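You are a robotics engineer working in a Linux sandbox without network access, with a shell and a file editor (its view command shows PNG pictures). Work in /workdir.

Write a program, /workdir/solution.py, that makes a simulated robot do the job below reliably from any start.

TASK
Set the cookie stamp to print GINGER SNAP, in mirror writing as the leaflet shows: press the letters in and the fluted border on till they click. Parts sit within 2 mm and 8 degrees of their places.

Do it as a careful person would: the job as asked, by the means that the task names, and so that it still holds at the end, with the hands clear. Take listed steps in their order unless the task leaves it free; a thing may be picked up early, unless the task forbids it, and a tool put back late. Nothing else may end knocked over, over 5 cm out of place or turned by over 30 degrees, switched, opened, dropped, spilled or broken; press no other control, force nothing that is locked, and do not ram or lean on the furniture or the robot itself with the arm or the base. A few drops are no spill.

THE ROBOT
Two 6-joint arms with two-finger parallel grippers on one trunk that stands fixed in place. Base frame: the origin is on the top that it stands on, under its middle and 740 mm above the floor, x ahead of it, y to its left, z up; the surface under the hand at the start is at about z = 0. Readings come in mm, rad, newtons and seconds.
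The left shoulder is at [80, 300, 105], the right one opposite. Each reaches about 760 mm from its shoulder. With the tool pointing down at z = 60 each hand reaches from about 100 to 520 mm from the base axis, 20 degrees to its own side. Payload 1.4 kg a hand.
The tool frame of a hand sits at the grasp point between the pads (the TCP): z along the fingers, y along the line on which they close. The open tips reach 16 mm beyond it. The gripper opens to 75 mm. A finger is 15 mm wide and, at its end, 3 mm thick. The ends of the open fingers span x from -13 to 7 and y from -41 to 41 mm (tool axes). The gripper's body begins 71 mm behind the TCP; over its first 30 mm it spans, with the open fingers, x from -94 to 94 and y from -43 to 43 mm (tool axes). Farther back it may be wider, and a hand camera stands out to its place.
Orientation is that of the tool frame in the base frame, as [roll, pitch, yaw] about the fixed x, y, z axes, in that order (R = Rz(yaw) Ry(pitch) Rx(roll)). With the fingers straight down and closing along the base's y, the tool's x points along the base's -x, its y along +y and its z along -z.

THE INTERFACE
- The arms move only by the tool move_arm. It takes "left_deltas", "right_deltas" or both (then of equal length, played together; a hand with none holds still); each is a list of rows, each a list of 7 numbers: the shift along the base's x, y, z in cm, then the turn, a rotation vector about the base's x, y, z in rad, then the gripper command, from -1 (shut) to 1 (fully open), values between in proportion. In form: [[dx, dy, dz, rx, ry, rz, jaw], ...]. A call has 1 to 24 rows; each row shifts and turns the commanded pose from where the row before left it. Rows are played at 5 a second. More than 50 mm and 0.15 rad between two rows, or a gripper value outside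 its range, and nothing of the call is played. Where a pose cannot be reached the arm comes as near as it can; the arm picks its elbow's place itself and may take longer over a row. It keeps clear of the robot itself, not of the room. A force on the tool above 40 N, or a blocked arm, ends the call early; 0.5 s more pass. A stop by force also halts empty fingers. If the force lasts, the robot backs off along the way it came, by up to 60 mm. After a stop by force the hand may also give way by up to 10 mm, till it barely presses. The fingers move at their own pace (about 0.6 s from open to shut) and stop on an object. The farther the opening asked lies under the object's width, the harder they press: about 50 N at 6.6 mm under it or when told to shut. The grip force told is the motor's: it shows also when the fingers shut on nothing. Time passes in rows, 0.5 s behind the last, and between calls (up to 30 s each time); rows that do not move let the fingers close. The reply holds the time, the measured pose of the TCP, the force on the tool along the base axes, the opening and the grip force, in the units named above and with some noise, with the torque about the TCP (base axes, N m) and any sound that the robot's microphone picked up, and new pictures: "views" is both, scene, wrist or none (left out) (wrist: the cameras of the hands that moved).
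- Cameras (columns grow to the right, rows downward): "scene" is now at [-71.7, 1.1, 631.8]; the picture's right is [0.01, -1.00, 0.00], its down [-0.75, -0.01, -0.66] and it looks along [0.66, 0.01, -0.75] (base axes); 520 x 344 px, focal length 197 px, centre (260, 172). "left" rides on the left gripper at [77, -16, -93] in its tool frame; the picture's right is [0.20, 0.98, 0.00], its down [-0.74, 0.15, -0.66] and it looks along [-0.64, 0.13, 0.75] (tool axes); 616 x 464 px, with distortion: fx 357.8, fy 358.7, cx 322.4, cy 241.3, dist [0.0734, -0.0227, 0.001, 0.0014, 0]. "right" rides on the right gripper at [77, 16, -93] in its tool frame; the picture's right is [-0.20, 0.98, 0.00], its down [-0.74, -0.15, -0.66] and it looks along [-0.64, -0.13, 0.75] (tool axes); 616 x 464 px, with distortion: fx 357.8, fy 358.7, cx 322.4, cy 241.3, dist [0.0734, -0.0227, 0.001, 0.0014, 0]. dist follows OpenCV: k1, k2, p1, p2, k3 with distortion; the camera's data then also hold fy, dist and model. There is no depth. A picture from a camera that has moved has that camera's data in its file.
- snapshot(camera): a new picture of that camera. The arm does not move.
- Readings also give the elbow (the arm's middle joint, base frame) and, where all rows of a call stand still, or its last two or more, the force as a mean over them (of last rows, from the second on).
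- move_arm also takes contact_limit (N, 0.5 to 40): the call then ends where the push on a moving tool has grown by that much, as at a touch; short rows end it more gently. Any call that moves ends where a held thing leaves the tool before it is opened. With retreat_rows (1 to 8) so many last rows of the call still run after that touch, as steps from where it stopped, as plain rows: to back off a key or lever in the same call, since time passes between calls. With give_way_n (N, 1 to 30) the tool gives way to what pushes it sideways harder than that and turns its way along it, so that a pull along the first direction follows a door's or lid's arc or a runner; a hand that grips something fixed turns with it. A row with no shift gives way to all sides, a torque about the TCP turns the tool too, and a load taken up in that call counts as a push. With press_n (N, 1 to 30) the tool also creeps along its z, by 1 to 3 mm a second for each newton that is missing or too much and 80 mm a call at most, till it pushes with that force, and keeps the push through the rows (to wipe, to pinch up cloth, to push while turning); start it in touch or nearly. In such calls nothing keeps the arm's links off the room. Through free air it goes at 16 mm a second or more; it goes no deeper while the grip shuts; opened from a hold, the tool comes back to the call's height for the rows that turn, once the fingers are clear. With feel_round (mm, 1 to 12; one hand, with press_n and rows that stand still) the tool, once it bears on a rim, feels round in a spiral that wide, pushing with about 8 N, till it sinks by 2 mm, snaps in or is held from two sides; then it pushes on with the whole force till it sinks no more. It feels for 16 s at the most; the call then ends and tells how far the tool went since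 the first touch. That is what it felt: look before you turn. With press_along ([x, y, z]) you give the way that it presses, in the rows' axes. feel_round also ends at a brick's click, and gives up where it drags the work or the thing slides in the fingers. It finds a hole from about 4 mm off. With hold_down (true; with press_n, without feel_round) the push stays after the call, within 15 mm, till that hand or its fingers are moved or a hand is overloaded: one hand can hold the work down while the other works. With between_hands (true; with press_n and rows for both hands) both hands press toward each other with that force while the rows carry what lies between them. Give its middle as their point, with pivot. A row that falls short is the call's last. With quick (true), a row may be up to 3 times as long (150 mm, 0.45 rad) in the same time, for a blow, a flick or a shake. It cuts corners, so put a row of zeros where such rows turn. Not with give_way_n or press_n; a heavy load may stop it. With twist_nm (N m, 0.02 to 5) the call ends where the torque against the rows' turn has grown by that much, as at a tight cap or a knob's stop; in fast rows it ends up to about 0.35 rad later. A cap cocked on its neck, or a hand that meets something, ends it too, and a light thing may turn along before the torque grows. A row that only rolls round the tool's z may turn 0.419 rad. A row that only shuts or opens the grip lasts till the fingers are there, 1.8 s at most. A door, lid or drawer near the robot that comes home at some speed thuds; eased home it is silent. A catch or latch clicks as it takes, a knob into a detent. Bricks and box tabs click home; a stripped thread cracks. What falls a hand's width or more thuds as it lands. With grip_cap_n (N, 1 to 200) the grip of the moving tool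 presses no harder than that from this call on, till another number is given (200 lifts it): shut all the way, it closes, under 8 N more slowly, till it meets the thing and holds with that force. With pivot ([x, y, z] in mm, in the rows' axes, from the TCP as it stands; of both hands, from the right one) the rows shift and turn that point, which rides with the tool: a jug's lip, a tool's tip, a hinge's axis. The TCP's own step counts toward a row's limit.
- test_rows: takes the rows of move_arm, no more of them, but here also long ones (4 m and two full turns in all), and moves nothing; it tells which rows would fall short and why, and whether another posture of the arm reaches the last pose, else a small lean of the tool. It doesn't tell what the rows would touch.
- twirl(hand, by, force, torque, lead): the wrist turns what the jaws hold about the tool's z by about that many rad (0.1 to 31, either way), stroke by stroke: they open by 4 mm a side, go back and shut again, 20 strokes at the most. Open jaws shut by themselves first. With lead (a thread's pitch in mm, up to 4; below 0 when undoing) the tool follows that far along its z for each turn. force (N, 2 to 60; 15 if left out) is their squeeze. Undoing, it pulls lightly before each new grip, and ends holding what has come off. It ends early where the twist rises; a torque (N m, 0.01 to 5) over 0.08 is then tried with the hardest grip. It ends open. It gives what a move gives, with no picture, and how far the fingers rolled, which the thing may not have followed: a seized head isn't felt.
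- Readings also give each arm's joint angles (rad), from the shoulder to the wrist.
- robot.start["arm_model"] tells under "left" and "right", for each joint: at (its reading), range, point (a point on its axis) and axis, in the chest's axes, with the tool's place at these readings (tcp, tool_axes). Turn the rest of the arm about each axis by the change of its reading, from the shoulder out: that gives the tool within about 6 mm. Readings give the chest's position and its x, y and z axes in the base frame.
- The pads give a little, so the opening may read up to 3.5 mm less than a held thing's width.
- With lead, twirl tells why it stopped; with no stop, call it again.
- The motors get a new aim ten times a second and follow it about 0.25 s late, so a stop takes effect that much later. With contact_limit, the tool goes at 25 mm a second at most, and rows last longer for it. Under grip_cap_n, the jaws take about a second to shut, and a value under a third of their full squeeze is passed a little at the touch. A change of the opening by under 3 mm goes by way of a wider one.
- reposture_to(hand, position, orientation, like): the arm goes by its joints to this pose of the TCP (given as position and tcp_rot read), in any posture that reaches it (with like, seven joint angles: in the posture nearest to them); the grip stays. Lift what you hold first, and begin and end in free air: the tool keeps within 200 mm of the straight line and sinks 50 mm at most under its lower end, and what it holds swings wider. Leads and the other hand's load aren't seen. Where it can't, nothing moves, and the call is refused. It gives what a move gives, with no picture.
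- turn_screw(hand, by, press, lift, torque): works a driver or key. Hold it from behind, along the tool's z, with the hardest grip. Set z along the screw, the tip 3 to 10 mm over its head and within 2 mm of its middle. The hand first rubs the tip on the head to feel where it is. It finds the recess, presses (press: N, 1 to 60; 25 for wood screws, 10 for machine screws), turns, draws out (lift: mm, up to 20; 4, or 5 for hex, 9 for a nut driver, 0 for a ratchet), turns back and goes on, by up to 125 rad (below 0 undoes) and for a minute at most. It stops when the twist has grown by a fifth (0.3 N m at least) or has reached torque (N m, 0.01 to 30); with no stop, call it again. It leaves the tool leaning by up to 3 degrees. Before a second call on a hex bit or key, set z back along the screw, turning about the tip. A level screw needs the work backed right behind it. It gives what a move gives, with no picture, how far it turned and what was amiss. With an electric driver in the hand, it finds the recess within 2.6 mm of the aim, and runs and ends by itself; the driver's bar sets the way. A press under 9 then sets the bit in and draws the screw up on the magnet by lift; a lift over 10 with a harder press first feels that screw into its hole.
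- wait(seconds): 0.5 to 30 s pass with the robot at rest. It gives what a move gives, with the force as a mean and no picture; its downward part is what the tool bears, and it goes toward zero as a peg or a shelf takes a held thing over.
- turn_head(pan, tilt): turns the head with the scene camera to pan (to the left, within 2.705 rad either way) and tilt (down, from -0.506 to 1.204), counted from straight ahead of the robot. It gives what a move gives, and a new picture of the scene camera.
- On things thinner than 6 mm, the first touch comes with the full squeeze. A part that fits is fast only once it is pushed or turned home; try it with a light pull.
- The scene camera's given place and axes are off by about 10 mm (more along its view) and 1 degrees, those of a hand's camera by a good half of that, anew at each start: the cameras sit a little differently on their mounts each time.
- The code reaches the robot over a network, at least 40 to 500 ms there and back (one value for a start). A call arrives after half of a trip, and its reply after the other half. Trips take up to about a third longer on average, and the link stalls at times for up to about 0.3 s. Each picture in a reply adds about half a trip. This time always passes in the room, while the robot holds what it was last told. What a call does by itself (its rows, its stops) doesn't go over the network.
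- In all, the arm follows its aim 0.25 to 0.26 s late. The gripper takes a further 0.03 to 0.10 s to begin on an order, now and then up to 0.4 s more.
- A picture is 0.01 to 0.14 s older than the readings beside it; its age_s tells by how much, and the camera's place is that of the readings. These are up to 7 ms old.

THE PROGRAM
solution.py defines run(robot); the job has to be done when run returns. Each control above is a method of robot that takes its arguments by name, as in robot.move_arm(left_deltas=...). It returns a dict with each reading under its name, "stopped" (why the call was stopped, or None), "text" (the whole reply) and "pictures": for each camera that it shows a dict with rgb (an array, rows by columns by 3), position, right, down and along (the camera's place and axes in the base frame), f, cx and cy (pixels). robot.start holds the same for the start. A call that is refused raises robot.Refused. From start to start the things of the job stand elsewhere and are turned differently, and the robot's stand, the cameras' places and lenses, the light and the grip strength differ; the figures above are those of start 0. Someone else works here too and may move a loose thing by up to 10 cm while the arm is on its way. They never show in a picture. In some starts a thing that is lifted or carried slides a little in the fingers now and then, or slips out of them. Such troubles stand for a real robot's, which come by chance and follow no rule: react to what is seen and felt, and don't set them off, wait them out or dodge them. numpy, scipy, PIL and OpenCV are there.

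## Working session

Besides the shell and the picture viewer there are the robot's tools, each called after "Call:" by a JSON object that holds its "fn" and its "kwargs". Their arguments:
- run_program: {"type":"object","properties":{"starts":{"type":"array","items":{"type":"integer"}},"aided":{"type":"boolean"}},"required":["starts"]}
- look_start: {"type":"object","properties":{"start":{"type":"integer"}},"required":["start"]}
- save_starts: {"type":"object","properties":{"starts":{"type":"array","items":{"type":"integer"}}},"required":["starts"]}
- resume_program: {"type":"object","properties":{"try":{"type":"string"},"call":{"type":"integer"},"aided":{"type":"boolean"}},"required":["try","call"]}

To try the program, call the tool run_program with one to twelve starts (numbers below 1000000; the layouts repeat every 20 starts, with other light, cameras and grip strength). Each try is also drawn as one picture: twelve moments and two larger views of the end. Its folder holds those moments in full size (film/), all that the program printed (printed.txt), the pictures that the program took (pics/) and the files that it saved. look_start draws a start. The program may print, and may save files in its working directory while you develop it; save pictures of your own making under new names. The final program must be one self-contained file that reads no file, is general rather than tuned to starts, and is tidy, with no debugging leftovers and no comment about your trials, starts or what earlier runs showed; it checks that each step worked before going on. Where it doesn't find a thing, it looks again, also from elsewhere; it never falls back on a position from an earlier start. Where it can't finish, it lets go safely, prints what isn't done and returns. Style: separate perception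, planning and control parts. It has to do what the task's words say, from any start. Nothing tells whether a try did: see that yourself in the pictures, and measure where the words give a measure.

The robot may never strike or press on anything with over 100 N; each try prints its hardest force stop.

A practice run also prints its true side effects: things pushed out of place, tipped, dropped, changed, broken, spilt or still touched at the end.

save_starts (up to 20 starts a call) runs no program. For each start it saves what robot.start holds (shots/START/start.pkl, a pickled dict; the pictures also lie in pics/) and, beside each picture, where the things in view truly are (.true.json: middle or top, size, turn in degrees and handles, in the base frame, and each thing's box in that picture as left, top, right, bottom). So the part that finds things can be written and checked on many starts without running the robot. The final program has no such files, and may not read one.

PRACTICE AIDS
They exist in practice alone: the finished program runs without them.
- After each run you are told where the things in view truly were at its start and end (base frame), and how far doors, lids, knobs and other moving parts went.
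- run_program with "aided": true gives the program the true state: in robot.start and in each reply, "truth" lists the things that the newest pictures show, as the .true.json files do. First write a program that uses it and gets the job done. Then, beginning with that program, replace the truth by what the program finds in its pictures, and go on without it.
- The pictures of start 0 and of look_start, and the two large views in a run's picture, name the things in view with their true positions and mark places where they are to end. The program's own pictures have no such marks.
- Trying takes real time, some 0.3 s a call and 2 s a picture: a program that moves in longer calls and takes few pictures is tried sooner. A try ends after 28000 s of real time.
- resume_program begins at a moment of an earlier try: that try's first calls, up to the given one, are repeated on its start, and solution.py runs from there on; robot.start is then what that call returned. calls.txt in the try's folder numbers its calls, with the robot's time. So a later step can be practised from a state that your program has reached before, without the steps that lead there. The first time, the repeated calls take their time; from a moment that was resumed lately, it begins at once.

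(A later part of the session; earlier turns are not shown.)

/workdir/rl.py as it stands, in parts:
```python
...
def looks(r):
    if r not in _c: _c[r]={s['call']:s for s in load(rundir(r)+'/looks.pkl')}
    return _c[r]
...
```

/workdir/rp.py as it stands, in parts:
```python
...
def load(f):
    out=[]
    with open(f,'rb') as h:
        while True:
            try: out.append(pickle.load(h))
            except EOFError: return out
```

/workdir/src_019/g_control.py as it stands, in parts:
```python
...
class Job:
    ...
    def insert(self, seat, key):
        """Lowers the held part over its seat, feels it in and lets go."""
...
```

```bash
cd /workdir; cat lg.sh; ./lg.sh 019 101 120 215 190 | cut -c1-200 | head -120
```

```text
#!/bin/bash
# lg.sh run start from to [width]
awk -v a=$3 -v b=$4 '$1>=a && $1<=b' /workdir/runs/$1_start$2/log.txt | grep -v "find_tipped  -> None\|<- go_to_view\|choose_pick" | sed 's/  */ /g; s/the commanded pose.*measured one//' | cut -c1-${5:-200}
 120 208 settle (461.1,-11.9,15.6 tilt20) err [0.4 0.2 0.5] n 3 True
 121 208 SEE#121 nostamp N(424,-67|1.5) I(460,-14|1.5) | known NIEGSbARNP 0.8s
 124 212 SEE#124 st(340.1,34.4,35.0 h-0 l0) A(389,204|1.2) | known NEGSbARNP | held I(459.1,-15.1,71.1 h81 l1) True grip[ 2. 0.4 -29.3 0.4 -21.1 0.3] 0.8s
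 124 212 choose_put -> Put 1.2 False (19.0,-30.0,-10.0 h90 l0)
 124 212 insert (19.0,-30.0,-10.0 h90 l0) 1
 124 212 line_up [33 28] [23 19 15]
 126 215 SEE#126 st(340.9,35.2,34.7 h-1 l0) E(226,180|1.5) G(296,171|1.5) A(392,202|1.3) | known NEGSbARNP | held I(359.5,4.9,69.2 h90 l1) True grip[ 2. 0.4 -29.2 0.5 -22.1 0.4] 1.2s
 128 219 lower (33, 28) err [0.8 0. 0.3] True
 129 219 SEE#129 st(341.1,34.6,34.6 h-1 l0) E(226,178|1.5) G(296,171|1.5) A(392,204|1.4) | known NEGSbARNP | held I(360.0,5.2,52.9 h89 l0) True grip[ 2.1 0.4 -29.2 0.7 -22.6 0.3] 1.6s
 132 224 lower (23, 19, 15) err [1.1 0.6 0.2] True
 133 224 SEE#133 st(339.9,35.1,33.8 h-1 l0) G(295,166|1.5) A(390,200|1.5) | known NEGSbARNP | held I(359.6,5.5,38.0 h89 l0) True grip[ 2.6 0.4 -29.4 0.6 -23. 0.2] 1.4s
 134 230 ** move_arm ['it sank and bears again, or is held from two sides; the comm', 'snap'] ([363.3, 12.0, 57.5], [2.2, 2.0, 5.2], 18.5) 3
 134 230 hear snap [358.2 8. 39.7] -> None
 134 230 push 3 -> None
 134 230 let_go 
 136 233 <- let_go I(358.4,5.1,23.2 h89 l0)
 137 233 SEE#137 st(340.1,35.3,34.8 h-1 l0) E(225,179|1.5) G(295,172|1.5) A(391,203|1.5) | known NEGSbARNP 1.3s
 137 233 <- install True
 137 233 in_seat 1
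 137 233 check_socket -> 0.29
 137 233 <- in_seat True
 137 233 install N (19.0,-10.0,-10.0 h-90 l0) 2
 137 233 pick_up Pick 2.0 right N(423.7,-67.3,-0.4 h141 l0) (423.9,-67.4,15.4 tilt10)
 137 233 hover_over 
 139 240 SEE#139 nostamp N(426,-69|1.5) bo(393,-279|0.0)!!16 | known NEGSbARNP 1.4s
 142 244 settle (426.2,-69.4,35.1 tilt11) err [1.2 0.1 0.4] n 3 True
 144 247 settle (426.2,-69.4,15.1 tilt11) err [1.5 1. 0.1] n 2 True
 145 247 SEE#145 nostamp N(424,-67|1.5) bo(390,-270|0.0) | known NEGSbARNP 0.6s
 146 249 settle (424.6,-67.4,14.9 tilt10) err [1.2 0.6 0.4] n 1 True
 147 249 SEE#147 nostamp N(424,-67|1.5) bo(389,-268|0.0) | known NEGSbARNP 0.5s
 150 253 SEE#150 nostamp bo(390,-268|0.0) | known EGSbARNP | held N(422.0,-69.4,67.2 h141 l1) True grip[ -2.1 -0.2 -29.3 -15.9 -0.5 -179.3] 0.9s
 150 253 choose_put -> Put -1.0 False (19.0,-10.0,-10.0 h-90 l0)
 150 253 insert (19.0,-10.0,-10.0 h-90 l0) 2
 150 253 line_up [33 28] [23 19 15]
 152 260 SEE#152 st(340.0,36.7,34.8 h-0 l0) E(224,180|1.5) G(294,173|1.5) A(390,203|1.5) | known EGSbARNP | held N(359.3,24.6,70.8 h-90 l1) True grip[ -1.6 -0.4 -28.9 -17.6 -1.2 -178.6] 1.1s
 154 263 lower (33, 28) err [1.8 0.3 0.4] True
 155 263 SEE#155 st(340.8,35.4,34.8 h-1 l0) E(226,179|1.5) G(296,172|1.5) A(392,203|1.5) | known EGSbARNP | held N(360.6,29.3,53.0 h-90 l1) True grip[ -1.5 -0.5 -28.8 -17.6 -1.7 -178.6] 1.7s
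 158 268 lower (23, 19, 15) err [0.4 1.2 0.2] True
 159 268 SEE#159 st(340.2,35.4,34.6 h-0 l0) E(225,179|1.5) G(295,170|1.5) A(391,202|1.5) | known EGSbARNP | held N(359.4,25.0,38.5 h-91 l0) True grip[ -1.5 -0.6 -28.8 -17.5 -2. -178.7] 1.3s
 160 274 ** move_arm ['it sank and bears again, or is held from two sides; the comm', 'snap'] ([362.6, 33.0, 57.0], [4.1, 3.1, 3.4], 18.8) 3
 160 274 hear snap [358.6 26.1 38.9] -> None
 160 274 push 3 -> None
 160 274 let_go 
 162 278 <- let_go N(358.8,25.0,23.9 h-91 l0)
 163 278 SEE#163 st(340.8,35.0,34.2 h-1 l0) E(226,178|1.5) G(296,170|1.5) A(391,201|1.5) | known EGSbARNP 1.4s
 163 278 <- install True
 163 278 in_seat 2
 163 278 check_socket -> 0.64
 163 278 <- in_seat True
 163 278 install G (19.0,10.0,-10.0 h-90 l0) 3
 163 278 pick_up Pick 3.5 left G(296.1,169.9,-0.6 h91 l1) (296.0,168.5,14.4 tilt1)
 164 284 hover_over 
 166 287 SEE#166 nostamp E(225,176|1.5) G(294,168|1.5) A(389,201|1.5) | known EGSbARNP 0.8s
 167 289 settle (293.7,166.7,33.3 tilt1) err [1.7 0.6 0.6] n 1 True
 168 291 settle (293.7,166.7,13.3 tilt1) err [1.2 0.4 0.1] n 1 True
 169 291 SEE#169 nostamp E(224,175|1.5) G(293,167|1.5) A(389,200|1.5) | known EGSbARNP 0.7s
 172 296 SEE#172 nostamp E(224,176|1.5) S(348,283|1.5) A(389,202|1.5) | known ESbARNP | held G(293.4,167.7,70.7 h88 l2) True grip[ 0.3 -0.4 -28.1 -0.8 -0.7 -0.2] 0.8s
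 172 296 choose_put -> Put -0.4 False (19.0,10.0,-10.0 h-90 l0)
 172 296 insert (19.0,10.0,-10.0 h-90 l0) 3
 172 296 line_up [33 28] [23 19 15]
 175 304 SEE#175 st(340.3,36.2,34.6 h-1 l1) | known ESbARNP | held G(359.7,43.2,66.6 h-91 l1) True grip[ 0.3 -0.4 -28. -0.9 -0.8 -0.4] 0.9s
 177 307 lower (33, 28) err [0.4 0.4 0.3] True
 178 307 SEE#178 st(341.8,36.5,35.2 h-1 l0) | known ESbARNP | held G(360.2,45.3,51.3 h-91 l0) True grip[ 0.3 -0.4 -28. -0.9 -1.2 -0.6] 0.9s
 181 311 lower (23, 19, 15) err [0.9 1.1 0.3] True
 182 311 SEE#182 st(342.0,37.4,34.5 h-1 l0) | known ESbARNP | held G(362.8,45.6,41.0 h-91 l1) True grip[ 0.2 -0.4 -27.9 -1.1 -0.9 -0.7] 0.8s
 183 313 lower [13.5] err [1. 0.9 0.2] True
 184 326 ** move_arm ['it sank and bears again, or is held from two sides; the comm'] ([366.5, 46.6, 56.1], [0.0, -0.1, 3.5], 18.8) 3
 184 326 push 3 -> None
 185 326 SEE#185 st(341.8,37.1,34.8 h-1 l0) | known ESbARNP | held G(360.9,47.3,25.9 h-90 l1) True grip[ -0.2 -0.3 -27.3 -0.7 -0.3 -0.9] 1.2s
 185 326 offset -> [0.46 1.28]
 186 329 ** move_arm [] ([366.4, 46.8, 54.5], [0.1, -1.6, 10.8], 18.8) 10
 186 329 push 10 -> None
 187 329 SEE#187 st(341.7,37.5,33.7 h-1 l0) | known ESbARNP | held G(360.7,47.7,24.2 h-91 l1) True grip[ -0.3 -0.2 -27.2 -0.4 -0.4 -1. ] 1.3s
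 187 329 offset -> [0.40 0.83]
 187 329 let_go 
 189 334 <- let_go G(360.7,47.7,24.2 h-91 l1)
 190 334 SEE#190 st(341.5,36.9,35.4 h-1 l0) | known ESbARNP 0.7s
 190 334 <- install True
 190 334 in_seat 3
 190 334 check_socket -> 0.32
 190 334 <- in_seat True
 190 334 in_seat 3
 190 334 check_socket -> 0.32
 190 334 <- in_seat True
 190 334 press 3 12
 190 334 line_up [31 22] [15 10 6]
 192 336 SEE#192 st(342.0,37.0,34.8 h-1 l0) | known ESbARNP 0.9s
 194 340 lower (31, 22) err [0.9 1.2 0.2] True
 195 340 SEE#195 st(341.7,36.9,34.3 h-1 l0) | known ESbARNP 0.8s
 198 344 lower (15, 10, 6) err [0.5 0.6 0.1] True
 199 344 SEE#199 st(341.7,36.4,34.6 h-1 l0) | known ESbARNP 0.9s
 200 346 ** move_arm [] ([366.7, 43.7, 66.9], [0.3, -1.3, 16.7], 0.0) 12
 200 346 push 12 -> None
 202 348 SEE#202 st(342.2,36.7,34.9 h-1 l0) | known ESbARNP 0.9s
 202 348 press 3 20
 202 348 line_up [31 22] [15 10 6]
 204 350 SEE#204 st(341.7,37.1,34.4 h-1 l0) | known ESbARNP 0.8s
 206 353 lower (31, 22) err [1. 0.1 0.2] True
 207 353 SEE#207 st(342.2,36.9,34.9 h-1 l0) | known ESbARNP 0.8s
 210 357 lower (15, 10, 6) err [0.4 0.2 0.3] True
 211 357 SEE#211 st(342.3,37.1,34.1 h-1 l0) | known ESbARNP 0.9s
 212 359 lower [4.5] err [0.1 0.4 0.1] True
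 213 361 ** move_arm [] ([367.0, 43.9, 65.9], [-0.8, 0.7, 22.7], 0.0) 20
 213 361 push 20 -> None
 215 362 SEE#215 st(342.2,36.9,34.3 h-1 l0) | known ESbARNP 0.7s
 215 362 press 3 28
 215 362 line_up [31 22] [15 10 6]
```

```bash
cd /workdir; cat > tmp/rr.py <<'E'
import pickle,sys
def replies(d):
    f=open(d+'/replies.pkl','rb'); out=[pickle.load(f)]
    while True:
        try: out.append(pickle.load(f))
        except EOFError: return out
if __name__=='__main__':
    R=replies('keep/'+sys.argv[1])
    for c in map(int,sys.argv[2:]):
        n,k,r=R[c]; print(c,n,{a:b for a,b in k.items() if 'deltas' not in a}); print(r['text'][:1500]); print()
E
python tmp/rr.py 019_start101 160 184 186; tail -30 keep/019_start101/printed.txt | cut -c1-600
```

```text
160 move_arm {'press_n': 3, 'press_along': [0, 0, -1], 'feel_round': 4}
clock: 274.1
left_position: [240.4, 425.1, 162.3]
left_tcp_rot: [-3.136, -0.002, -2.526]
left_contact_force: [-0.8, -0.2, -0.1]
left_mean force: [-0.02, -0.02, 0.03]
left_ft_torque: [-0.01, 0.0, -0.01]
left_grip_width: 75.1
left_gripper_force: 0.0
left_joint angles: [-0.611, -0.023, 0.0, 1.7, 1.466, 1.566, 0.003]
left_elbow: [72.2, 308.0, 369.7]
right_position: [362.6, 33.0, 57.0]
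right_tcp_rot: [-3.114, 0.232, -1.56]
right_contact_force: [4.1, 3.1, 3.4]
right_mean force: [1.86, 2.13, 1.27]
right_ft_torque: [-0.25, 0.26, 0.08]
right_grip_width: 18.8
right_gripper_force: 58.2
right_joint angles: [0.848, 0.672, 0.0, 1.18, 1.098, 1.438, -0.717]
right_elbow: [182.6, -162.5, 312.8]
right joints allow a turn about the tool's z of: [2.793, -1.222]
the right tool went since the first touch: [-0.2, 0.0, -0.8]
chest position: [0.1, 0.1, 104.8]
chest axes: [[1.0, 0.0, 0.0], [0.0, 1.0, 0.0], [0.0, 0.0, 1.0]]
head pan, tilt: [0.002, 0.901]
heard: snap
stopped in row 3 (right hand): it sank and bears again, or is held from two sides; the commanded pose is now the measured one

184 move_arm {'press_n': 3, 'press_along': [0, 0, -1], 'feel_round': 4}
clock: 326.4
left_position: [366.5, 46.6, 56.1]
left_tcp_rot: [3.082, -0.007, 1.55]
left_contact_force: [0.0, -0.1, 3.5]
left_mean force: [-0.34, -0.93, 3.49]
left_ft_torque: [-0.08, 0.02, -0.01]
left_grip_width: 18.8
left_gripper_force: 58.0
left_joint angles: [0.791, 0.59, 0.0, 1.335, 1.18, 1.618, -0.803]
left_elbow: [176.9, 183.2, 319.0]
right_position: [239.3, -426.2, 160.4]
right_tcp_rot: [3.137, 0.002, 2.527]
right_contact_force: [-0.3, -0.8, -0.5]
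right_mean force: [0.22, -0.3, -0.04]
right_ft_torque: [-0.01, 0.01, 0.0]
right_grip_width: 74.7
right_gripper_force: 0.1
right_joint angles: [-0.618, -0.028, 0.0, 1.712, 1.456, 1.566, -0.002]
right_elbow: [69.9, -306.3, 368.8]
left joints allow a turn about the tool's z of: [1.222, -2.967]
the left tool went since the first touch: [-1.0, -1.3, -8.3]
chest position: [0.1, 0.1, 104.8]
chest axes: [[1.0, 0.0, 0.0001], [0.0, 1.0, 0.0], [-0.0001, 0.0, 1.0]]
head pan, tilt: [0.002, 0.901]
stopped in row 3 (left hand): it sank and bears again, or is held from two sides; the commanded pose is now the measured one

186 move_arm {'press_n': 10, 'press_along': [0, 0, -1]}
clock: 329.4
left_position: [366.4, 46.8, 54.5]
left_tcp_rot: [3.08, -0.005, 1.55]
left_contact_force: [0.1, -1.6, 10.8]
left_mean force: [1.21, -2.13, 9.17]
left_ft_torque: [-0.13, 0.09, 0.04]
left_grip_width: 18.8
left_gripper_force: 57.3
left_joint angles: [0.791, 0.586, 0.0, 1.347, 1.168, 1.616, -0.803]
left_elbow: [176.6, 183.8, 323.1]
right_position: [239.3, -426.2, 160.4]
right_tcp_rot: [3.137, 0.002, 2.527]
right_contact_force: [0.3, -0.5, 0.0]
right_mean force: [-0.32, -0.21, 0.21]
right_ft_torque: [-0.01, -0.01, 0.0]
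right_grip_width: 74.7
right_gripper_force: 0.0
right_joint angles: [-0.618, -0.028, 0.0, 1.712, 1.456, 1.566, -0.002]
right_elbow: [69.9, -306.3, 368.8]
left joints allow a turn about the tool's z of: [1.222, -2.967]
chest position: [0.1, 0.1, 104.8]
chest axes: [[1.0, 0.0, 0.0001], [0.0, 1.0, 0.0], [-0.0001, 0.0, 1.0]]
head pan, tilt: [0.002, 0.901]

Not done: 1 of the parts did not click.
clicks 10 troubles 0 calls 735 clock 1085.9 cpu 253
```

```bash
cd /workdir; ./lg.sh 019 100 189 225 220; ./lg.sh 019 100 340 385 200 | grep -v lower
```

```text
 189 391 ** move_arm ['it sank and bears again, or is held from two sides; the comm', 'snap'] ([414.3, 111.9, 57.4], [0.3, -1.1, 0.2], 18.6) 3
 189 391 hear snap [401.2 119.9 38.7] -> None
 189 391 push 3 -> None
 189 391 let_go 
 191 394 <- let_go E(401.7,121.3,23.8 h-90 l1)
 192 394 SEE#192 st(382.0,92.3,34.6 h-0 l1) A(502,46|1.5) bo(389,-187|0.0)!!17 | known AbSRNP 0.9s
 192 394 <- install True
 192 394 in_seat 4
 192 394 check_socket -> -0.06
 192 394 <- in_seat True
 192 394 install R (19.0,50.0,-10.0 h-90 l0) 5
 192 394 pick_up Pick 7.1 left R(310.8,-144.2,6.6 h-141 l1) (307.6,-146.4,22.8 tilt16)
 192 394 hover_over 
 194 400 SEE#194 nostamp R(313,-145|1.5) | known AbSRNP 2.0s
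 194 400 TROUBLE it lies otherwise than thought
 194 400 pick_up Pick 7.5 right R(312.6,-145.6,7.7 h-141 l2) (316.0,-142.4,25.4 tilt34)
 195 408 hover_over 
 197 411 SEE#197 nostamp bo(387,-175|0.0) R(311,-144|1.5) | known AbSRNP 0.9s
 198 414 settle (314.0,-140.8,44.0 tilt34) err [1.6 1.3 0.3] n 1 True
 199 416 settle (314.0,-140.8,24.0 tilt34) err [1.1 1. 0.3] n 1 True
 200 416 SEE#200 nostamp bo(387,-176|0.0) R(309,-145|1.5)!!16 | known AbSRNP 0.8s
 201 418 settle (312.4,-142.2,24.0 tilt35) err [1.1 0. 0.3] n 1 True
 202 418 SEE#202 nostamp bo(387,-175|0.0) R(309,-144|1.5)!!17 | known AbSRNP 0.9s
 205 423 SEE#205 nostamp bo(389,-174|0.0) | known AbSNP | held R(308.9,-144.7,55.3 h-141 l1) True grip[ -3.9 -0.2 -29.4 -56.5 -0.4 -170.8] 0.6s
 205 423 choose_put -> Put 1.6 False (19.0,50.0,-10.0 h-90 l0)
 205 423 insert (19.0,50.0,-10.0 h-90 l0) 5
 205 423 line_up [33 28] [23 19 15]
 207 427 SEE#207 nostamp | known AbSNP | held R(401.8,143.6,67.9 h-90 l1) True grip[ -4.3 -0.3 -29.6 -56.2 -0.8 -170.8] 1.0s
 207 427 view_stamp 
 207 427 go_to_view 
 209 432 SEE#209 st(382.6,90.5,37.1 h-0 l1) | known AbSNP | held R(373.5,81.0,104.0 h-32 l63) True grip[ -3.4 -0.2 -29.6 -55.4 -0.6 -171.1] 0.8s
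 209 432 TROUBLE the stamp is not where it was
 209 432 choose_put -> Put 9.0 False (19.0,50.0,-10.0 h-90 l0)
 209 432 insert (19.0,50.0,-10.0 h-90 l0) 5
 209 432 line_up [33 28] [23 19 15]
 211 437 SEE#211 nostamp | known AbSNP | held R(404.2,141.8,73.2 h-91 l1) True grip[ -3.9 -0.1 -29.5 -56.5 -0.4 -170.8] 0.8s
 211 437 view_stamp 
 211 437 go_to_view 
 213 442 SEE#213 st(382.8,91.1,35.3 h-0 l1) A(506,44|1.5) bo(387,-174|0.0) | known AbSNP | held R(262.5,-16.8,124.8 h175 l24) True grip[ -4. -0.2 -29.4 57.6 0.1 170.3] 0.9s
 213 442 TROUBLE the stamp is not where it was
 213 442 choose_put -> Put 7.8 False (19.0,50.0,-10.0 h-90 l0)
 213 442 insert (19.0,50.0,-10.0 h-90 l0) 5
 213 442 line_up [33 28] [23 19 15]
 215 448 SEE#215 nostamp | known AbSNP | held R(403.2,142.9,68.7 h-90 l2) True grip[ -3.8 -0.2 -29.4 56.3 0.5 170.8] 0.9s
 215 448 view_stamp 
 215 448 go_to_view 
 217 453 SEE#217 st(382.0,90.6,36.1 h-0 l1) | known AbSNP | held R(355.3,77.4,161.0 h-19 l78) True grip[ -3.6 -0.1 -29.5 -56.6 -0. -170.8] 0.7s
 217 453 TROUBLE the stamp is not where it was
 217 453 choose_put -> Put 11.7 False (19.0,50.0,-10.0 h-90 l0)
 217 453 insert (19.0,50.0,-10.0 h-90 l0) 5
 217 453 line_up [33 28] [23 19 15]
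 219 458 SEE#219 nostamp | known AbSNP | held R(402.1,139.7,70.9 h-90 l0) True grip[ -4. -0.2 -29.5 -56.1 -0.5 -170.9] 0.9s
 219 458 view_stamp 
 219 458 go_to_view 
 221 462 SEE#221 st(381.4,90.6,35.9 h0 l0) | known AbSNP | held R(361.3,11.8,65.8 h-57 l29) True grip[ -3.6 -0.1 -29.4 56.9 0.2 170.8] 0.8s
 221 462 TROUBLE the stamp is not where it was
 221 462 choose_put -> Put 12.7 (210.0,0.0,0.5 h-150 l4) False
 221 462 put_down (210.0,0.0,0.5 h-150 l4)
 223 468 SEE#223 nostamp | known AbSNP | held R(212.4,-0.3,54.8 h-150 l3) True grip[ -4.3 -0.4 -29.6 -53.3 -0.3 -171.6] 0.8s
 224 471 settle (214.0,2.7,32.3 tilt31) err [1.6 0.4 0.3] n 1 True
 225 472 settle (214.0,2.7,17.8 tilt31) err [2. 1.1 0.5] n 1 True
 225 472 let_go 
 341 656 SEE#341 st(383.4,90.9,33.7 h0 l0) | known bP | held A(366.5,100.8,38.4 h-90 l1) True grip[ -2.2 0.3 -30. -22.6 -0.7 178.3] 0.9s
 343 662 ** move_arm ['it sank and bears again, or is held from two sides; the comm', 'snap, pop'] ([375.0, 91.5, 59.4], [-0.6, -0.2, 1.9], 18.9) 3
 343 662 hear snap, pop [363.1 94.4 39.1] -> None
 343 662 push 3 -> None
 344 662 SEE#344 st(382.9,89.9,33.8 h0 l0) | known bP | held A(364.0,99.8,22.8 h-90 l1) True grip[ -2.2 0.3 -29.9 -22.3 -0.5 178.1] 0.9s
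 344 662 offset -> [0.12 -0.71]
 345 665 ** move_arm [] ([373.5, 91.0, 58.0], [-1.7, 4.8, 16.2], 18.9) 10
 345 665 push 10 -> None
 346 665 SEE#346 st(381.7,88.9,32.0 h-0 l0) | known bP | held A(362.8,98.8,21.3 h-90 l2) True grip[ -2.2 0.2 -29.8 -22.3 -0.4 178. ] 0.7s
 346 665 offset -> [0.21 -0.53]
 346 665 let_go 
 347 667 ** move_arm ['the force on the tool passed its limit at 40 N (the readings'] ([371.9, 91.0, 57.2], [0.7, 0.3, 5.0], 33.9) 
 348 669 <- let_go A(362.8,98.8,21.3 h-90 l2)
 349 669 SEE#349 st(382.5,89.2,34.6 h-0 l1) | known bP 0.8s
 349 669 <- install True
 349 669 in_seat 8
 349 669 check_socket -> -0.16
 349 669 <- in_seat True
 349 669 in_seat 8
 349 669 check_socket -> -0.16
 349 669 <- in_seat True
 349 669 press 8 12
 349 669 line_up [31 22] [15 10 6]
 352 676 SEE#352 st(380.5,90.4,34.0 h-0 l1) | known bP 0.8s
 355 680 SEE#355 st(381.6,91.3,34.4 h-0 l1) | known bP 0.8s
 359 684 SEE#359 st(381.9,91.7,34.3 h-0 l1) | known bP 0.6s
 360 686 ** move_arm [] ([374.4, 85.5, 66.7], [-0.9, -3.4, 16.7], 0.0) 12
 360 686 push 12 -> None
 362 688 SEE#362 st(381.9,92.0,34.3 h-0 l1) | known bP 0.7s
 362 688 in_seat 7
 362 688 check_socket -> None
 362 688 view_stamp 
 362 688 go_to_view 
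 364 692 SEE#364 st(380.8,91.2,35.2 h0 l0) | known bP 0.7s
 364 692 check_socket -> 0.67
 364 692 <- in_seat True
 364 692 press 7 12
 364 692 line_up [31 22] [15 10 6]
 366 696 SEE#366 st(381.1,91.7,34.2 h0 l0) | known bP 0.9s
 369 699 SEE#369 st(382.6,91.9,35.0 h-0 l1) | known bP 0.7s
 373 703 SEE#373 st(382.0,91.4,34.0 h-0 l1) | known bP 0.8s
 375 707 ** move_arm ['snap'] ([374.0, 65.7, 66.4], [0.0, -2.1, 19.3], 0.0) 12
 375 707 hear snap [362.5 77.2 48.7] -> None
 375 707 push 12 -> None
 377 708 SEE#377 st(381.3,91.4,34.3 h-0 l1) | known bP 0.9s
 377 708 install P (-19.0,30.0,-10.0 h-90 l0) 9
 377 708 pick_up Pick 2.3 left P(525.2,348.6,-0.7 h-17 l0) (526.2,348.3,15.5 tilt15)
 377 708 hover_over 
 379 713 SEE#379 nostamp P(527,349|1.5) | known bP 0.9s
 380 715 settle (528.3,348.6,34.9 tilt15) err [1.1 0.7 0.5] n 1 True
 381 717 ** move_arm ['the force on the tool changed by as much as was asked; the c'] ([542.6, 349.7, 47.4], [0.1, -0.3, -0.3], 33.7) 
 381 717 settle (528.3,348.6,14.9 tilt15) err [ 2.3 14.2 0.5] n 1 False
 382 717 SEE#382 nostamp P(527,350|1.5) | known bP 1.1s
 382 717 TROUBLE the fingers do not get round it
 383 720 pick_up Pick 5.3 left P(526.9,349.8,-0.2 h-19 l0) (530.2,348.8,17.2 tilt30)
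 383 720 hover_over 
 385 722 SEE#385 nostamp P(526,351|1.5) | known bP 0.5s
```

```bash
cd /workdir; cat > tmp/q1.py <<'E'
import pickle,sys,numpy as np
f=open('keep/019_start101/looks.pkl','rb'); L=[]
while True:
    try: L.append(pickle.load(f))
    except EOFError: break
print([t for t in L[40]['truth']][:3])
for s in L:
    if s['call'] in (163,182,185,187,190,202,215,230,260,300,400,500,600) or s is L[-1]:
        st=[t for t in s['truth'] if 'stamp block' in t['name']]
        print(s['call'], st and (st[0]['centre'], st[0].get('turn')), [(t['name'][7],t['centre'],t.get('turn')) for t in s['truth'] if 'letter' in t['name'] and 'pan' not in t['name'] and t['centre'][2]>25])
E
python tmp/q1.py | cut -c1-900; grep -E "hear " keep/019_start101/log.txt
```

```text
[{'name': 'cookie stamp block', 'centre': [345.0, 40.0, 17.0], 'size': [160.0, 100.0, 34.0], 'yaw': -90.0, 'tilt': 0, 'foot_top_z': [0.0, 34.0]}, {'name': 'letter g block', 'centre': [299.0, 172.0, 13.0], 'size': [16.0, 20.0, 26.0], 'yaw': 89.0, 'tilt': 0, 'foot_top_z': [0.0, 26.0]}, {'name': 'letter i block', 'centre': [364.0, 10.0, 37.0], 'size': [16.0, 20.0, 26.0], 'yaw': -91.0, 'tilt': 0, 'foot_top_z': [24.0, 50.0]}]
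163 ([345.0, 40.0, 17.0], None) [('i', [364.0, 10.0, 37.0], None), ('g', [364.0, -10.0, 37.0], None), ('n', [364.0, 30.0, 37.0], None)]
182 ([345.0, 40.0, 17.0], None) [('g', [366.0, 49.0, 54.0], None), ('i', [364.0, 10.0, 37.0], None), ('g', [364.0, -10.0, 37.0], None), ('n', [364.0, 30.0, 37.0], None)]
185 ([345.0, 40.0, 17.0], None) [('g', [364.0, 50.0, 38.0], None), ('i', [364.0, 10.0, 37.0], None), ('g', [364.0, -10.0, 37.0], None), ('n', [364.0, 30.0, 37.0], None)]
187 ([345.0, 40.0, 17.0], None) [('g', [364.0, 50.0, 37.0], None), ('i', [364.0, 10.0, 37.0], None), ('g', [364.0, -10.0, 37.0], None), ('n', [364.0, 30.0, 37.0], None)]
190 ([345.0, 40.0, 17.0], None) [('g', [364.0, 50.0, 37.0], None), ('i', [364.0, 10.0, 37.0], None), ('g', [364.0, -10.0, 37.0], None), ('n', [364.0, 30.0, 37.0], None)]
202 ([345.0, 40.0, 17.0], None) [('g', [364.0, 50.0, 37.0], None), ('i', [364.0, 10.0, 37.0], None), ('g', [364.0, -10.0, 37.0], None), ('n', [364.0, 30.0, 37.0], None)]
215 ([345.0, 40.0, 17.0], None) [('g', [364.0, 50.0, 37.0], None), ('i', [364.0, 10.0, 37.0], None), ('g', [364.0, -10.0, 37.0], None), ('n', [364.0, 30.0, 37.0], None)]
260 ([345.0, 40.0, 17.0], None) [('g', [364.0, 50.0, 37.0], None), ('i', [364.0, 10.0, 37.0], None), ('g', [364.0, -10.0, 37.0], None), ('e', [364.0, 70.0, 37.0], None), ('n', [364.0, 30.0, 37.0], None)]
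400 ([345.0, 40.0, 17.0], None) [('g', [364.0, 50.0, 37.0], None), ('i', [364.0, 10.0, 37.0], None), ('g', [364.0, -10.0, 37.0], None), ('e', [364.0, 70.0, 37.0], None), ('r', [364.0, 90.0, 37.0], None), ('s', [326.0, 9.0, 49.0], None), ('n', [364.0, 30.0, 37.0], None)]
734 ([345.0, 40.0, 17.0], None) [('g', [364.0, 50.0, 37.0], None), ('i', [364.0, 10.0, 37.0], None), ('n', [326.0, 30.0, 37.0], None), ('g', [364.0, -10.0, 37.0], None), ('e', [364.0, 70.0, 37.0], None), ('r', [364.0, 90.0, 37.0], None), ('s', [326.0, 10.0, 37.0], None), ('n', [364.0, 30.0, 37.0], None), ('a', [326.0, 50.0, 37.0], None), ('p', [326.0, 70.0, 37.0], None)]
 111   194      hear snap [357.6 -13.2  39.6] -> None
 134   230      hear snap [358.2   8.   39.7] -> None
 160   274      hear snap [358.6  26.1  38.9] -> None
 248   410      hear snap [360.1  68.3  39.1] -> None
 338   529      hear snap [359.4  91.5  38.9] -> None
 401   606      hear snap [321.3   6.3  39.2] -> None
 462   701      hear snap [320.5  25.4  41.2] -> None
 525   807      hear snap [321.3  44.   38.5] -> None
 619   929      hear snap [322.2  66.6  39.7] -> None
 688  1024      hear snap [329.3 -31.6  38. ] -> None
```

```bash
cd /workdir; python tmp/rr.py 019_start101 185 187 | cut -c1-300; cat > tmp/q2.py <<'E'
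import sys,glob,collections
sys.path.insert(0,'tmp')
from rr import replies
C=collections.Counter()
for d in sorted(glob.glob('keep/01[679]_start*')):
    try: R=replies(d)
    except Exception as e: print(d,e); continue
    for i,(n,k,r) in enumerate(R[1:],1):
        if r.get('heard'):
            kind = 'feel' if 'feel_round' in k else 'press%s'%k['press_n'] if 'press_n' in k else n
            C[(kind,r['heard'])]+=1
        elif 'feel_round' in k:
            C[('feel',None)]+=1
            nxt=[(j-i,R[j][0],R[j][1].get('press_n'),R[j][2].get('heard')) for j in range(i+1,min(i+5,len(R))) if R[j][0]!='snapshot']
            print(d[5:],i,[v for a,v in r.items() if 'first touch' in a],round(r['clock']-R[i-1][2].get('clock',0),1) if 'clock' in R[i-1][2] else '',nxt)
print(C)
E
python tmp/q2.py | cut -c1-250
```

```text
185 snapshot {'camera': 'left'}
taken

187 snapshot {'camera': 'left'}
taken

016_start15 313 [[-0.4, 0.2, -7.9]]  [(2, 'move_arm', 10, None), (4, 'move_arm', None, None)]
016_start16 537 [[0.2, -0.7, -8.1]] 4.5 [(2, 'move_arm', 10, 'snap'), (3, 'move_arm', None, 'pop'), (4, 'move_arm', None, None)]
016_start3 430 [[5.5, -0.8, -12.3]] 19.9 [(2, 'move_arm', 10, None), (4, 'move_arm', None, None)]
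016_start3 445 [[5.0, -4.3, -13.9]] 18.9 [(2, 'move_arm', None, None), (3, 'move_arm', None, None)]
016_start3 458 [[5.0, -1.6, -13.3]] 19.7 [(2, 'move_arm', None, None), (3, 'move_arm', None, None)]
016_start3 471 [[3.0, -0.4, -11.7]] 7.3 [(2, 'move_arm', None, None), (3, 'move_arm', None, None)]
016_start3 483 [[2.2, 2.8, -2.3]]  [(2, 'move_arm', None, None), (3, 'move_arm', None, None)]
016_start5 271 [[0.1, -0.4, -8.0]]  [(2, 'move_arm', 10, None), (4, 'move_arm', None, None)]
017_start19 275 [[0.3, 0.2, -1.0]]  [(2, 'move_arm', 10, None), (4, 'move_arm', None, None)]
017_start4 172 [[0.0, 1.4, -3.2]]  [(2, 'move_arm', 10, None), (4, 'move_arm', None, None)]
017_start4 245 [[-0.2, 0.2, -0.8]] 3.7 [(2, 'move_arm', 10, 'snap'), (3, 'move_arm', None, None), (4, 'move_arm', None, None)]
017_start6 127 [[-0.8, -0.4, -8.3]]  [(2, 'move_arm', 10, 'snap, pop'), (4, 'move_arm', None, None)]
017_start9 235 [[0.3, 0.0, -0.4]]  [(2, 'move_arm', 10, 'snap'), (3, 'move_arm', None, None), (4, 'move_arm', None, None)]
019_start101 184 [[-1.0, -1.3, -8.3]] 13.0 [(2, 'move_arm', 10, None), (4, 'move_arm', None, None)]
019_start105 184 [[0.0, 0.6, -4.1]]  [(2, 'move_arm', 10, None), (4, 'move_arm', None, None)]
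019_start105 255 [[0.0, -0.1, -0.8]]  [(2, 'move_arm', 10, 'snap, pop'), (4, 'move_arm', None, None)]
019_start108 105 [[-1.7, 9.6, -0.4]] 12.8 [(2, 'move_arm', None, None), (3, 'move_arm', None, None)]
019_start115 461 [[0.2, 0.3, -1.2]]  [(2, 'move_arm', 10, 'snap'), (3, 'move_arm', None, 'pop'), (4, 'move_arm', None, None)]
019_start117 451 [[-0.2, -0.2, -8.1]] 3.9 [(2, 'move_arm', 10, 'snap'), (3, 'move_arm', None, None), (4, 'move_arm', None, None)]
Counter({('feel', 'snap'): 289, ('press12', 'snap'): 27, ('feel', None): 19, ('move_arm', 'pop'): 8, ('press10', 'snap'): 5, ('feel', 'pop, snap'): 3, ('press10', 'snap, pop'): 2, ('feel', 'snap, pop'): 2, ('feel', 'pop'): 2})
```

```bash
cd /workdir; for x in "016_start15 313" "016_start5 271" "017_start19 275" "017_start4 172" "019_start105 184"; do set -- $x; echo "== $x"; awk -v a=$2 '$1>=a && $1<=a+50' keep/$1/log.txt | grep -E "\*\*|offset|check_socket|press [0-9]|install " | sed 's/  */ /g' | cut -c1-150 | head -14; done
```

```text
== 016_start15 313
 313 556 ** move_arm ['it sank and bears again, or is held from two sides; the comm'] ([380.5, 20.0, 52.4], [0.2, -0.7, 1.7], 18.9) 3
 314 556 offset -> [0.99 -0.44]
 315 558 ** move_arm [] ([380.1, 19.9, 51.0], [-0.3, -0.5, 11.1], 18.9) 10
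 316 558 offset -> [1.46 -0.48]
 318 562 ** move_arm ['pop'] ([381.7, 17.7, 79.2], [-2.4, -3.0, -1.1], 33.8) 
 319 562 <- install True
 319 562 check_socket -> -0.02
 319 562 check_socket -> -0.02
 319 562 press 7 12
 331 582 ** move_arm ['snap'] ([378.1, 29.3, 65.5], [0.5, -0.8, 13.8], 0.1) 12
 333 583 check_socket -> None
 335 586 check_socket -> 0.19
 335 586 press 6 12
 346 599 ** move_arm [] ([379.8, 10.3, 65.5], [-0.5, -1.5, 15.1], 0.1) 12
== 016_start5 271
 271 496 ** move_arm ['it sank and bears again, or is held from two sides; the comm'] ([325.6, -147.3, 49.9], [0.4, -0.3, 2.9], 19.0) 3
 272 496 offset -> [0.26 0.54]
 273 499 ** move_arm [] ([325.6, -147.8, 49.0], [1.5, 1.2, 13.9], 19.0) 10
 274 499 offset -> [0.63 0.58]
 277 503 <- install True
 277 503 check_socket -> 0.30
 277 503 check_socket -> 0.30
 277 503 press 6 12
 287 515 ** move_arm ['snap'] ([326.4, -143.7, 64.2], [-1.1, 4.3, 21.2], 0.2) 12
 289 516 install N (-19.0,-10.0,-10.0 h-90 l0) 7
== 017_start19 275
 275 583 ** move_arm ['it sank and bears again, or is held from two sides; the comm'] ([327.7, 115.9, 57.7], [-0.1, -0.7, 4.1], 18.9) 3
 276 583 offset -> [0.38 1.43]
 277 586 ** move_arm [] ([327.5, 116.2, 56.7], [0.5, -1.1, 12.7], 18.9) 10
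 278 586 offset -> [0.40 1.17]
 281 592 <- install True
 281 592 check_socket -> 1.89
 281 592 check_socket -> 1.89
 281 592 press 7 12
 291 607 ** move_arm ['snap'] ([326.5, 112.5, 64.2], [-0.1, -4.1, 21.2], 0.0) 12
 293 609 install A (-19.0,10.0,-10.0 h-90 l0) 8
== 017_start4 172
 172 335 ** move_arm ['it sank and bears again, or is held from two sides; the comm'] ([411.4, 91.2, 63.6], [-0.4, 1.8, 2.1], 18.9) 3
 173 335 offset -> [1.01 6.48]
 174 338 ** move_arm [] ([410.2, 90.0, 61.2], [-0.3, 6.3, 13.0], 18.9) 10
 175 338 offset -> [1.67 6.46]
 178 341 <- install True
 178 341 check_socket -> 1.64
 178 341 check_socket -> 1.64
 178 341 press 3 12
 190 357 ** move_arm ['snap'] ([416.3, 84.2, 66.8], [0.2, -3.8, 16.4], 0.0) 12
 192 358 install E (19.0,30.0,-10.0 h-90 l0) 4
 221 394 ** move_arm ['it sank and bears again, or is held from two sides; the comm', 'snap'] ([416.1, 109.3, 55.8], [0.4, -2.1, 1.4], 19.0) 3
== 019_start105 184
 184 350 ** move_arm ['it sank and bears again, or is held from two sides; the comm'] ([360.5, -129.2, 65.7], [0.8, -1.3, 2.6], 18.9) 3
 185 350 offset -> [0.07 5.16]
 186 357 ** move_arm [] ([359.9, -129.2, 63.9], [-0.9, 2.8, 6.6], 18.9) 10
 187 357 offset -> [0.09 4.82]
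 190 367 <- install True
 190 367 check_socket -> 1.23
 190 367 check_socket -> 1.23
 190 367 press 2 12
 201 390 ** move_arm ['snap'] ([365.0, -124.6, 63.7], [-0.5, 1.0, 18.2], 0.2) 12
 203 392 install G (19.0,10.0,-10.0 h-90 l0) 3
 222 422 ** move_arm ['it sank and bears again, or is held from two sides; the comm', 'snap'] ([365.5, -110.9, 55.5], [0.5, 0.6, 1.6], 18.9) 3
 225 424 <- install True
 225 424 check_socket -> 0.49
 225 424 install E (19.0,30.0,-10.0 h-90 l0) 4
```

```bash
cd /workdir; awk '$1>=300' keep/016_start15/log.txt | grep -E "\*\*|press [0-9b]|install |TROUBLE" | sed 's/  */ /g; s/it sank and bears again, or is held from two sides; the comm/sank/' | cut -c1-120 | head -50; tail -3 keep/016_start15/printed.txt; python tmp/rr.py 016_start15 313 | grep -E "clock|first"; python tmp/rr.py 016_start15 311 312 | grep -E "clock|taken"
```

```text
 313 556 ** move_arm ['sank'] ([380.5, 20.0, 52.4], [0.2, -0.7, 1.7], 18.9) 3
 315 558 ** move_arm [] ([380.1, 19.9, 51.0], [-0.3, -0.5, 11.1], 18.9) 10
 318 562 ** move_arm ['pop'] ([381.7, 17.7, 79.2], [-2.4, -3.0, -1.1], 33.8) 
 319 562 <- install True
 319 562 press 7 12
 331 582 ** move_arm ['snap'] ([378.1, 29.3, 65.5], [0.5, -0.8, 13.8], 0.1) 12
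 335 586 press 6 12
 346 599 ** move_arm [] ([379.8, 10.3, 65.5], [-0.5, -1.5, 15.1], 0.1) 12
 348 600 press 7 20
 359 611 ** move_arm [] ([378.9, 29.9, 64.5], [-0.8, -0.7, 19.9], 0.1) 20
 362 613 press 2 12
 373 624 ** move_arm ['snap'] ([415.8, 28.7, 64.1], [0.2, 1.1, 15.7], 0.1) 12
 375 625 install A (-19.0,10.0,-10.0 h-90 l0) 8
 397 660 ** move_arm ['sank', 'snap'] ([378.6, 52.9, 53.8], [0.9, 0.3, -0.1], 19.0) 3
 400 663 <- install True
 400 663 install P (-19.0,30.0,-10.0 h-90 l0) 9
 435 720 ** move_arm ['sank', 'snap'] ([378.8, 72.5, 54.2], [0.7, 0.0, 0.5], 19.0) 3
 438 722 <- install True
 440 726 install border (0.0,0.0,-12.0 h0 l0) border
 461 760 ** move_arm ['sank', 'snap'] ([385.6, -36.1, 52.5], [4.0, 3.3, 4.4], 2.7) 3
 464 762 <- install True
The stamp is set to GINGER SNAP.
clicks 11 troubles 6 calls 467 clock 769.5 cpu 197
clock: 555.7
the right tool went since the first touch: [-0.4, 0.2, -7.9]
clock: 548.4
taken
```

```bash
cd /workdir; ls runs | tail -15; sed -n 182,192p runs/019_start101/calls.txt | cut -c1-200; cp solution.py tmp/solution_019dev.py
cat > solution.py <<'E'
def run(robot):
    print(robot.start.get('text', '')[:300])
    for i in range(10):
        r = robot.move_arm(left_deltas=[[0, 0, .3, 0, 0, 0, -1], [0, 0, 0, 0, 0, 0, -1]])
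        print(r['left_position'], r['left_contact_force'], r['left_grip_width'], r.get('heard'), r['stopped'])
E
```

```text
017_start7
017_start9
018_start7
019_start100
019_start101
019_start103
019_start105
019_start107
019_start108
019_start111
019_start112
019_start113
019_start115
019_start117
019_start127
182 311.5 s snapshot
183 313.4 s move_arm
184 326.4 s move_arm
185 326.7 s snapshot
186 329.4 s move_arm
187 329.7 s snapshot
188 332.5 s move_arm
189 334.0 s move_arm
190 334.3 s snapshot
191 336.3 s move_arm
192 336.6 s snapshot
```

Call:
{"fn": "resume_program", "kwargs": {"try": "019_start101", "call": 187, "aided": true}}

```text
start 101: the program ran to its end; ended at 341 s after 10 calls; force stops 0; side effects: stamp letter is still touched; picture: runs/020_start101/film.png
truly, at the start (base frame, mm): cookie stamp block middle [345.0, 40.0, 17.0], turned -90.0 degrees; letter g block middle [299.0, 172.0, 13.0], turned 89.0 degrees; letter i block middle [466.0, -9.0, 13.0], turned -100.0 degrees; letter n block middle [390.0, 395.0, 17.0], turned -140.0 degrees; letter g block middle [170.0, -74.0, 13.0], turned -111.0 degrees; letter e block middle [230.0, 179.0, 13.0], turned -12.0 degrees; letter r block middle [343.0, -364.0, 17.0], turned -50.0 degrees; letter s block middle [352.0, 288.0, 17.0], turned -68.0 degrees; letter n block middle [431.0, -62.0, 13.0], turned -39.0 degrees; letter a block middle [394.0, 206.0, 13.0], turned -86.0 degrees; letter p block middle [394.0, 434.0, 17.0], turned -173.0 degrees; fluted border middle [398.0, -264.0, 18.0], turned -87.0 degrees; border pan middle [333.0, -267.0, 6.0], turned -91.0 degrees; letter pan middle [300.0, 376.0, 6.0], turned -94.0 degrees; cookie stamp leaflet middle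 [603.0, 54.0, 133.0], turned -90.0 degrees
truly, at the end (base frame, mm): cookie stamp block middle [345.0, 40.0, 17.0], turned -90.0 degrees; letter g block middle [365.0, 49.0, 59.0], turned -89.0 degrees; letter i block middle [364.0, 10.0, 37.0], turned -91.0 degrees; letter g block middle [364.0, -10.0, 37.0], turned -90.0 degrees; letter e block middle [230.0, 179.0, 13.0], turned -12.0 degrees; letter r block middle [343.0, -364.0, 17.0], turned -50.0 degrees; letter n block middle [364.0, 30.0, 37.0], turned 89.0 degrees; letter a block middle [394.0, 206.0, 13.0], turned -86.0 degrees; fluted border middle [398.0, -264.0, 18.0], turned -87.0 degrees; cookie stamp leaflet middle [603.0, 54.0, 133.0], turned -90.0 degrees; border pan middle [333.0, -267.0, 6.0], turned -91.0 degrees; letter pan middle [300.0, 376.0, 6.0], turned -94.0 degrees
taken
[366.3, 46.6, 55.4] [-2.0, 1.8, 1.1] 18.7 pop None
[366.4, 46.5, 56.5] [-1.7, 1.9, -0.6] 18.7 pop None
[366.7, 46.4, 59.8] [-1.7, 2.0, -0.7] 18.7 None None
[366.9, 46.3, 62.4] [-0.9, 1.6, -0.8] 18.7 None None
[367.5, 45.6, 64.7] [-1.6, 1.9, -0.3] 18.7 None None
[367.1, 46.0, 66.7] [-0.6, 0.6, -1.2] 18.7 None None
[366.6, 45.7, 69.2] [-0.1, 1.5, -1.3] 18.7 None None
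[367.1, 46.3, 72.4] [-0.6, 0.4, -0.9] 18.7 None None
[367.1, 46.4, 74.7] [0.4, -0.7, -0.5] 18.7 None None
[367.1, 46.3, 77.7] [0.4, 0.0, -1.4] 18.7 None None
```

```bash
cd /workdir; cat > solution.py <<'E'
import time
def run(robot):
    def show(tag, r):
        g = [t['centre'] for t in r.get('truth', []) if 'letter g' in t['name'] and t['centre'][1] > 30]
        print(tag, r['clock'], r['left_position'], r['left_contact_force'], r.get('heard'), r['stopped'], g)
    show('wait', robot.wait(seconds=1))
    for i in range(3):
        for dz in (.1, .1, .1, .1, .1, .1, .1):
            show('up', robot.move_arm(left_deltas=[[0, 0, dz, 0, 0, 0, -1], [0, 0, 0, 0, 0, 0, -1]]))
            r = robot.wait(seconds=1)
            if r.get('heard'): show('  wait', r)
        for dz in (.1, .1, .1, .1, .1, .1, .1):
            show('down', robot.move_arm(left_deltas=[[0, 0, -dz, 0, 0, 0, -1], [0, 0, 0, 0, 0, 0, -1]]))
            r = robot.wait(seconds=1)
            if r.get('heard'): show('  wait', r)
E
```

```text
(no output)
```

Call:
{"fn": "resume_program", "kwargs": {"try": "019_start101", "call": 187, "aided": true}}

```text
start 101: the program ran to its end; ended at 453 s after 85 calls; force stops 0; side effects: stamp letter is still touched; stamp letter is still touched; picture: runs/021_start101/film.png
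truly, at the start (base frame, mm): cookie stamp block middle [345.0, 40.0, 17.0], turned -90.0 degrees; letter g block middle [299.0, 172.0, 13.0], turned 89.0 degrees; letter i block middle [466.0, -9.0, 13.0], turned -100.0 degrees; letter n block middle [390.0, 395.0, 17.0], turned -140.0 degrees; letter g block middle [170.0, -74.0, 13.0], turned -111.0 degrees; letter e block middle [230.0, 179.0, 13.0], turned -12.0 degrees; letter r block middle [343.0, -364.0, 17.0], turned -50.0 degrees; letter s block middle [352.0, 288.0, 17.0], turned -68.0 degrees; letter n block middle [431.0, -62.0, 13.0], turned -39.0 degrees; letter a block middle [394.0, 206.0, 13.0], turned -86.0 degrees; letter p block middle [394.0, 434.0, 17.0], turned -173.0 degrees; fluted border middle [398.0, -264.0, 18.0], turned -87.0 degrees; border pan middle [333.0, -267.0, 6.0], turned -91.0 degrees; letter pan middle [300.0, 376.0, 6.0], turned -94.0 degrees; cookie stamp leaflet middle [603.0, 54.0, 133.0], turned -90.0 degrees
truly, at the end (base frame, mm): cookie stamp block middle [345.0, 40.0, 17.0], turned -90.0 degrees; letter g block middle [364.0, 50.0, 37.0], turned -89.0 degrees; letter i block middle [364.0, 10.0, 37.0], turned -91.0 degrees; letter g block middle [364.0, -10.0, 37.0], turned -90.0 degrees; letter e block middle [230.0, 179.0, 13.0], turned -12.0 degrees; letter r block middle [343.0, -364.0, 17.0], turned -50.0 degrees; letter n block middle [364.0, 30.0, 37.0], turned 88.0 degrees; letter a block middle [394.0, 206.0, 13.0], turned -86.0 degrees; fluted border middle [398.0, -264.0, 18.0], turned -87.0 degrees; cookie stamp leaflet middle [603.0, 54.0, 133.0], turned -90.0 degrees; border pan middle [333.0, -267.0, 6.0], turned -91.0 degrees; letter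 pan middle [300.0, 376.0, 6.0], turned -94.0 degrees
 None None [[364.0, 50.0, 37.0]]
down 367.5 [366.4, 46.7, 54.8] [1.2, -2.9, 9.1] snap None [[364.0, 50.0, 37.0]]
down 370.4 [366.4, 46.9, 54.8] [2.6, -1.9, 10.0] None None [[364.0, 50.0, 37.0]]
up 373.3 [366.4, 46.9, 54.8] [1.2, -3.0, 8.3] None None [[364.0, 50.0, 37.0]]
up 376.2 [366.4, 46.9, 54.9] [0.2, -0.8, 5.3] None None [[364.0, 50.0, 37.0]]
up 379.1 [366.5, 46.8, 55.1] [-0.9, 1.4, 2.6] None None [[364.0, 50.0, 37.0]]
up 382.0 [366.5, 46.8, 55.3] [-2.4, 2.1, 0.1] None None [[364.0, 50.0, 37.0]]
  wait 383.7 [366.5, 46.7, 55.3] [-0.8, 0.7, -0.8] pop None [[364.0, 50.0, 37.0]]
up 384.9 [366.6, 46.4, 55.6] [-1.3, 2.5, -2.4] None None [[364.0, 50.0, 37.0]]
up 387.8 [366.6, 46.1, 56.6] [-0.8, 1.8, 0.2] pop None [[364.0, 50.0, 38.0]]
up 390.7 [366.6, 46.1, 56.7] [-1.4, 1.2, -0.1] None None [[364.0, 50.0, 38.0]]
down 393.6 [366.6, 46.1, 56.8] [-0.1, 1.2, -0.7] None None [[364.0, 50.0, 38.0]]
down 396.5 [366.6, 46.5, 56.4] [0.4, 0.2, 1.4] None None [[364.0, 50.0, 38.0]]
down 399.4 [366.4, 46.4, 55.8] [1.2, -0.9, 1.6] snap None [[364.0, 50.0, 37.0]]
down 402.3 [366.5, 46.3, 55.1] [1.6, -1.8, 3.7] None None [[364.0, 50.0, 37.0]]
down 405.1 [366.4, 46.3, 55.0] [2.4, -2.8, 6.8] None None [[364.0, 50.0, 37.0]]
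down 408.1 [366.3, 46.4, 54.7] [1.5, -3.5, 9.4] None None [[364.0, 50.0, 37.0]]
down 410.9 [366.3, 46.5, 54.7] [1.1, -2.3, 10.0] None None [[364.0, 50.0, 37.0]]
up 413.9 [366.3, 46.5, 54.7] [2.1, -2.2, 8.6] None None [[364.0, 50.0, 37.0]]
up 416.8 [366.5, 46.5, 54.9] [0.2, 0.7, 3.3] None None [[364.0, 50.0, 37.0]]
up 419.6 [366.5, 46.5, 55.0] [-0.2, 0.6, 3.8] None None [[364.0, 50.0, 37.0]]
up 422.6 [366.6, 46.5, 55.1] [-1.3, 0.4, 0.9] None None [[364.0, 50.0, 37.0]]
up 425.4 [366.6, 46.5, 55.4] [-2.2, 2.1, -1.4] None None [[364.0, 50.0, 37.0]]
up 428.4 [366.5, 46.4, 56.4] [-1.3, 0.7, 0.0] pop None [[364.0, 50.0, 38.0]]
up 431.2 [366.5, 46.4, 56.5] [-1.1, 1.7, -0.3] None None [[364.0, 50.0, 38.0]]
down 434.1 [366.5, 46.4, 56.6] [-1.6, 1.3, -0.5] None None [[364.0, 50.0, 38.0]]
down 437.1 [366.5, 46.3, 56.5] [-1.1, 1.1, -0.1] None None [[364.0, 50.0, 38.0]]
down 439.9 [366.4, 46.4, 56.1] [-0.1, -0.1, 1.1] None None [[364.0, 50.0, 38.0]]
down 442.9 [366.3, 46.6, 55.3] [1.2, -1.6, 4.6] snap, snap None [[364.0, 50.0, 37.0]]
down 445.8 [366.3, 46.6, 55.1] [2.1, -2.3, 7.6] None None [[364.0, 50.0, 37.0]]
down 448.7 [366.2, 46.6, 54.9] [1.7, -3.0, 9.9] None None [[364.0, 50.0, 37.0]]
down 451.6 [366.2, 46.5, 54.7] [2.1, -1.7, 10.9] None None [[364.0, 50.0, 37.0]]
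```

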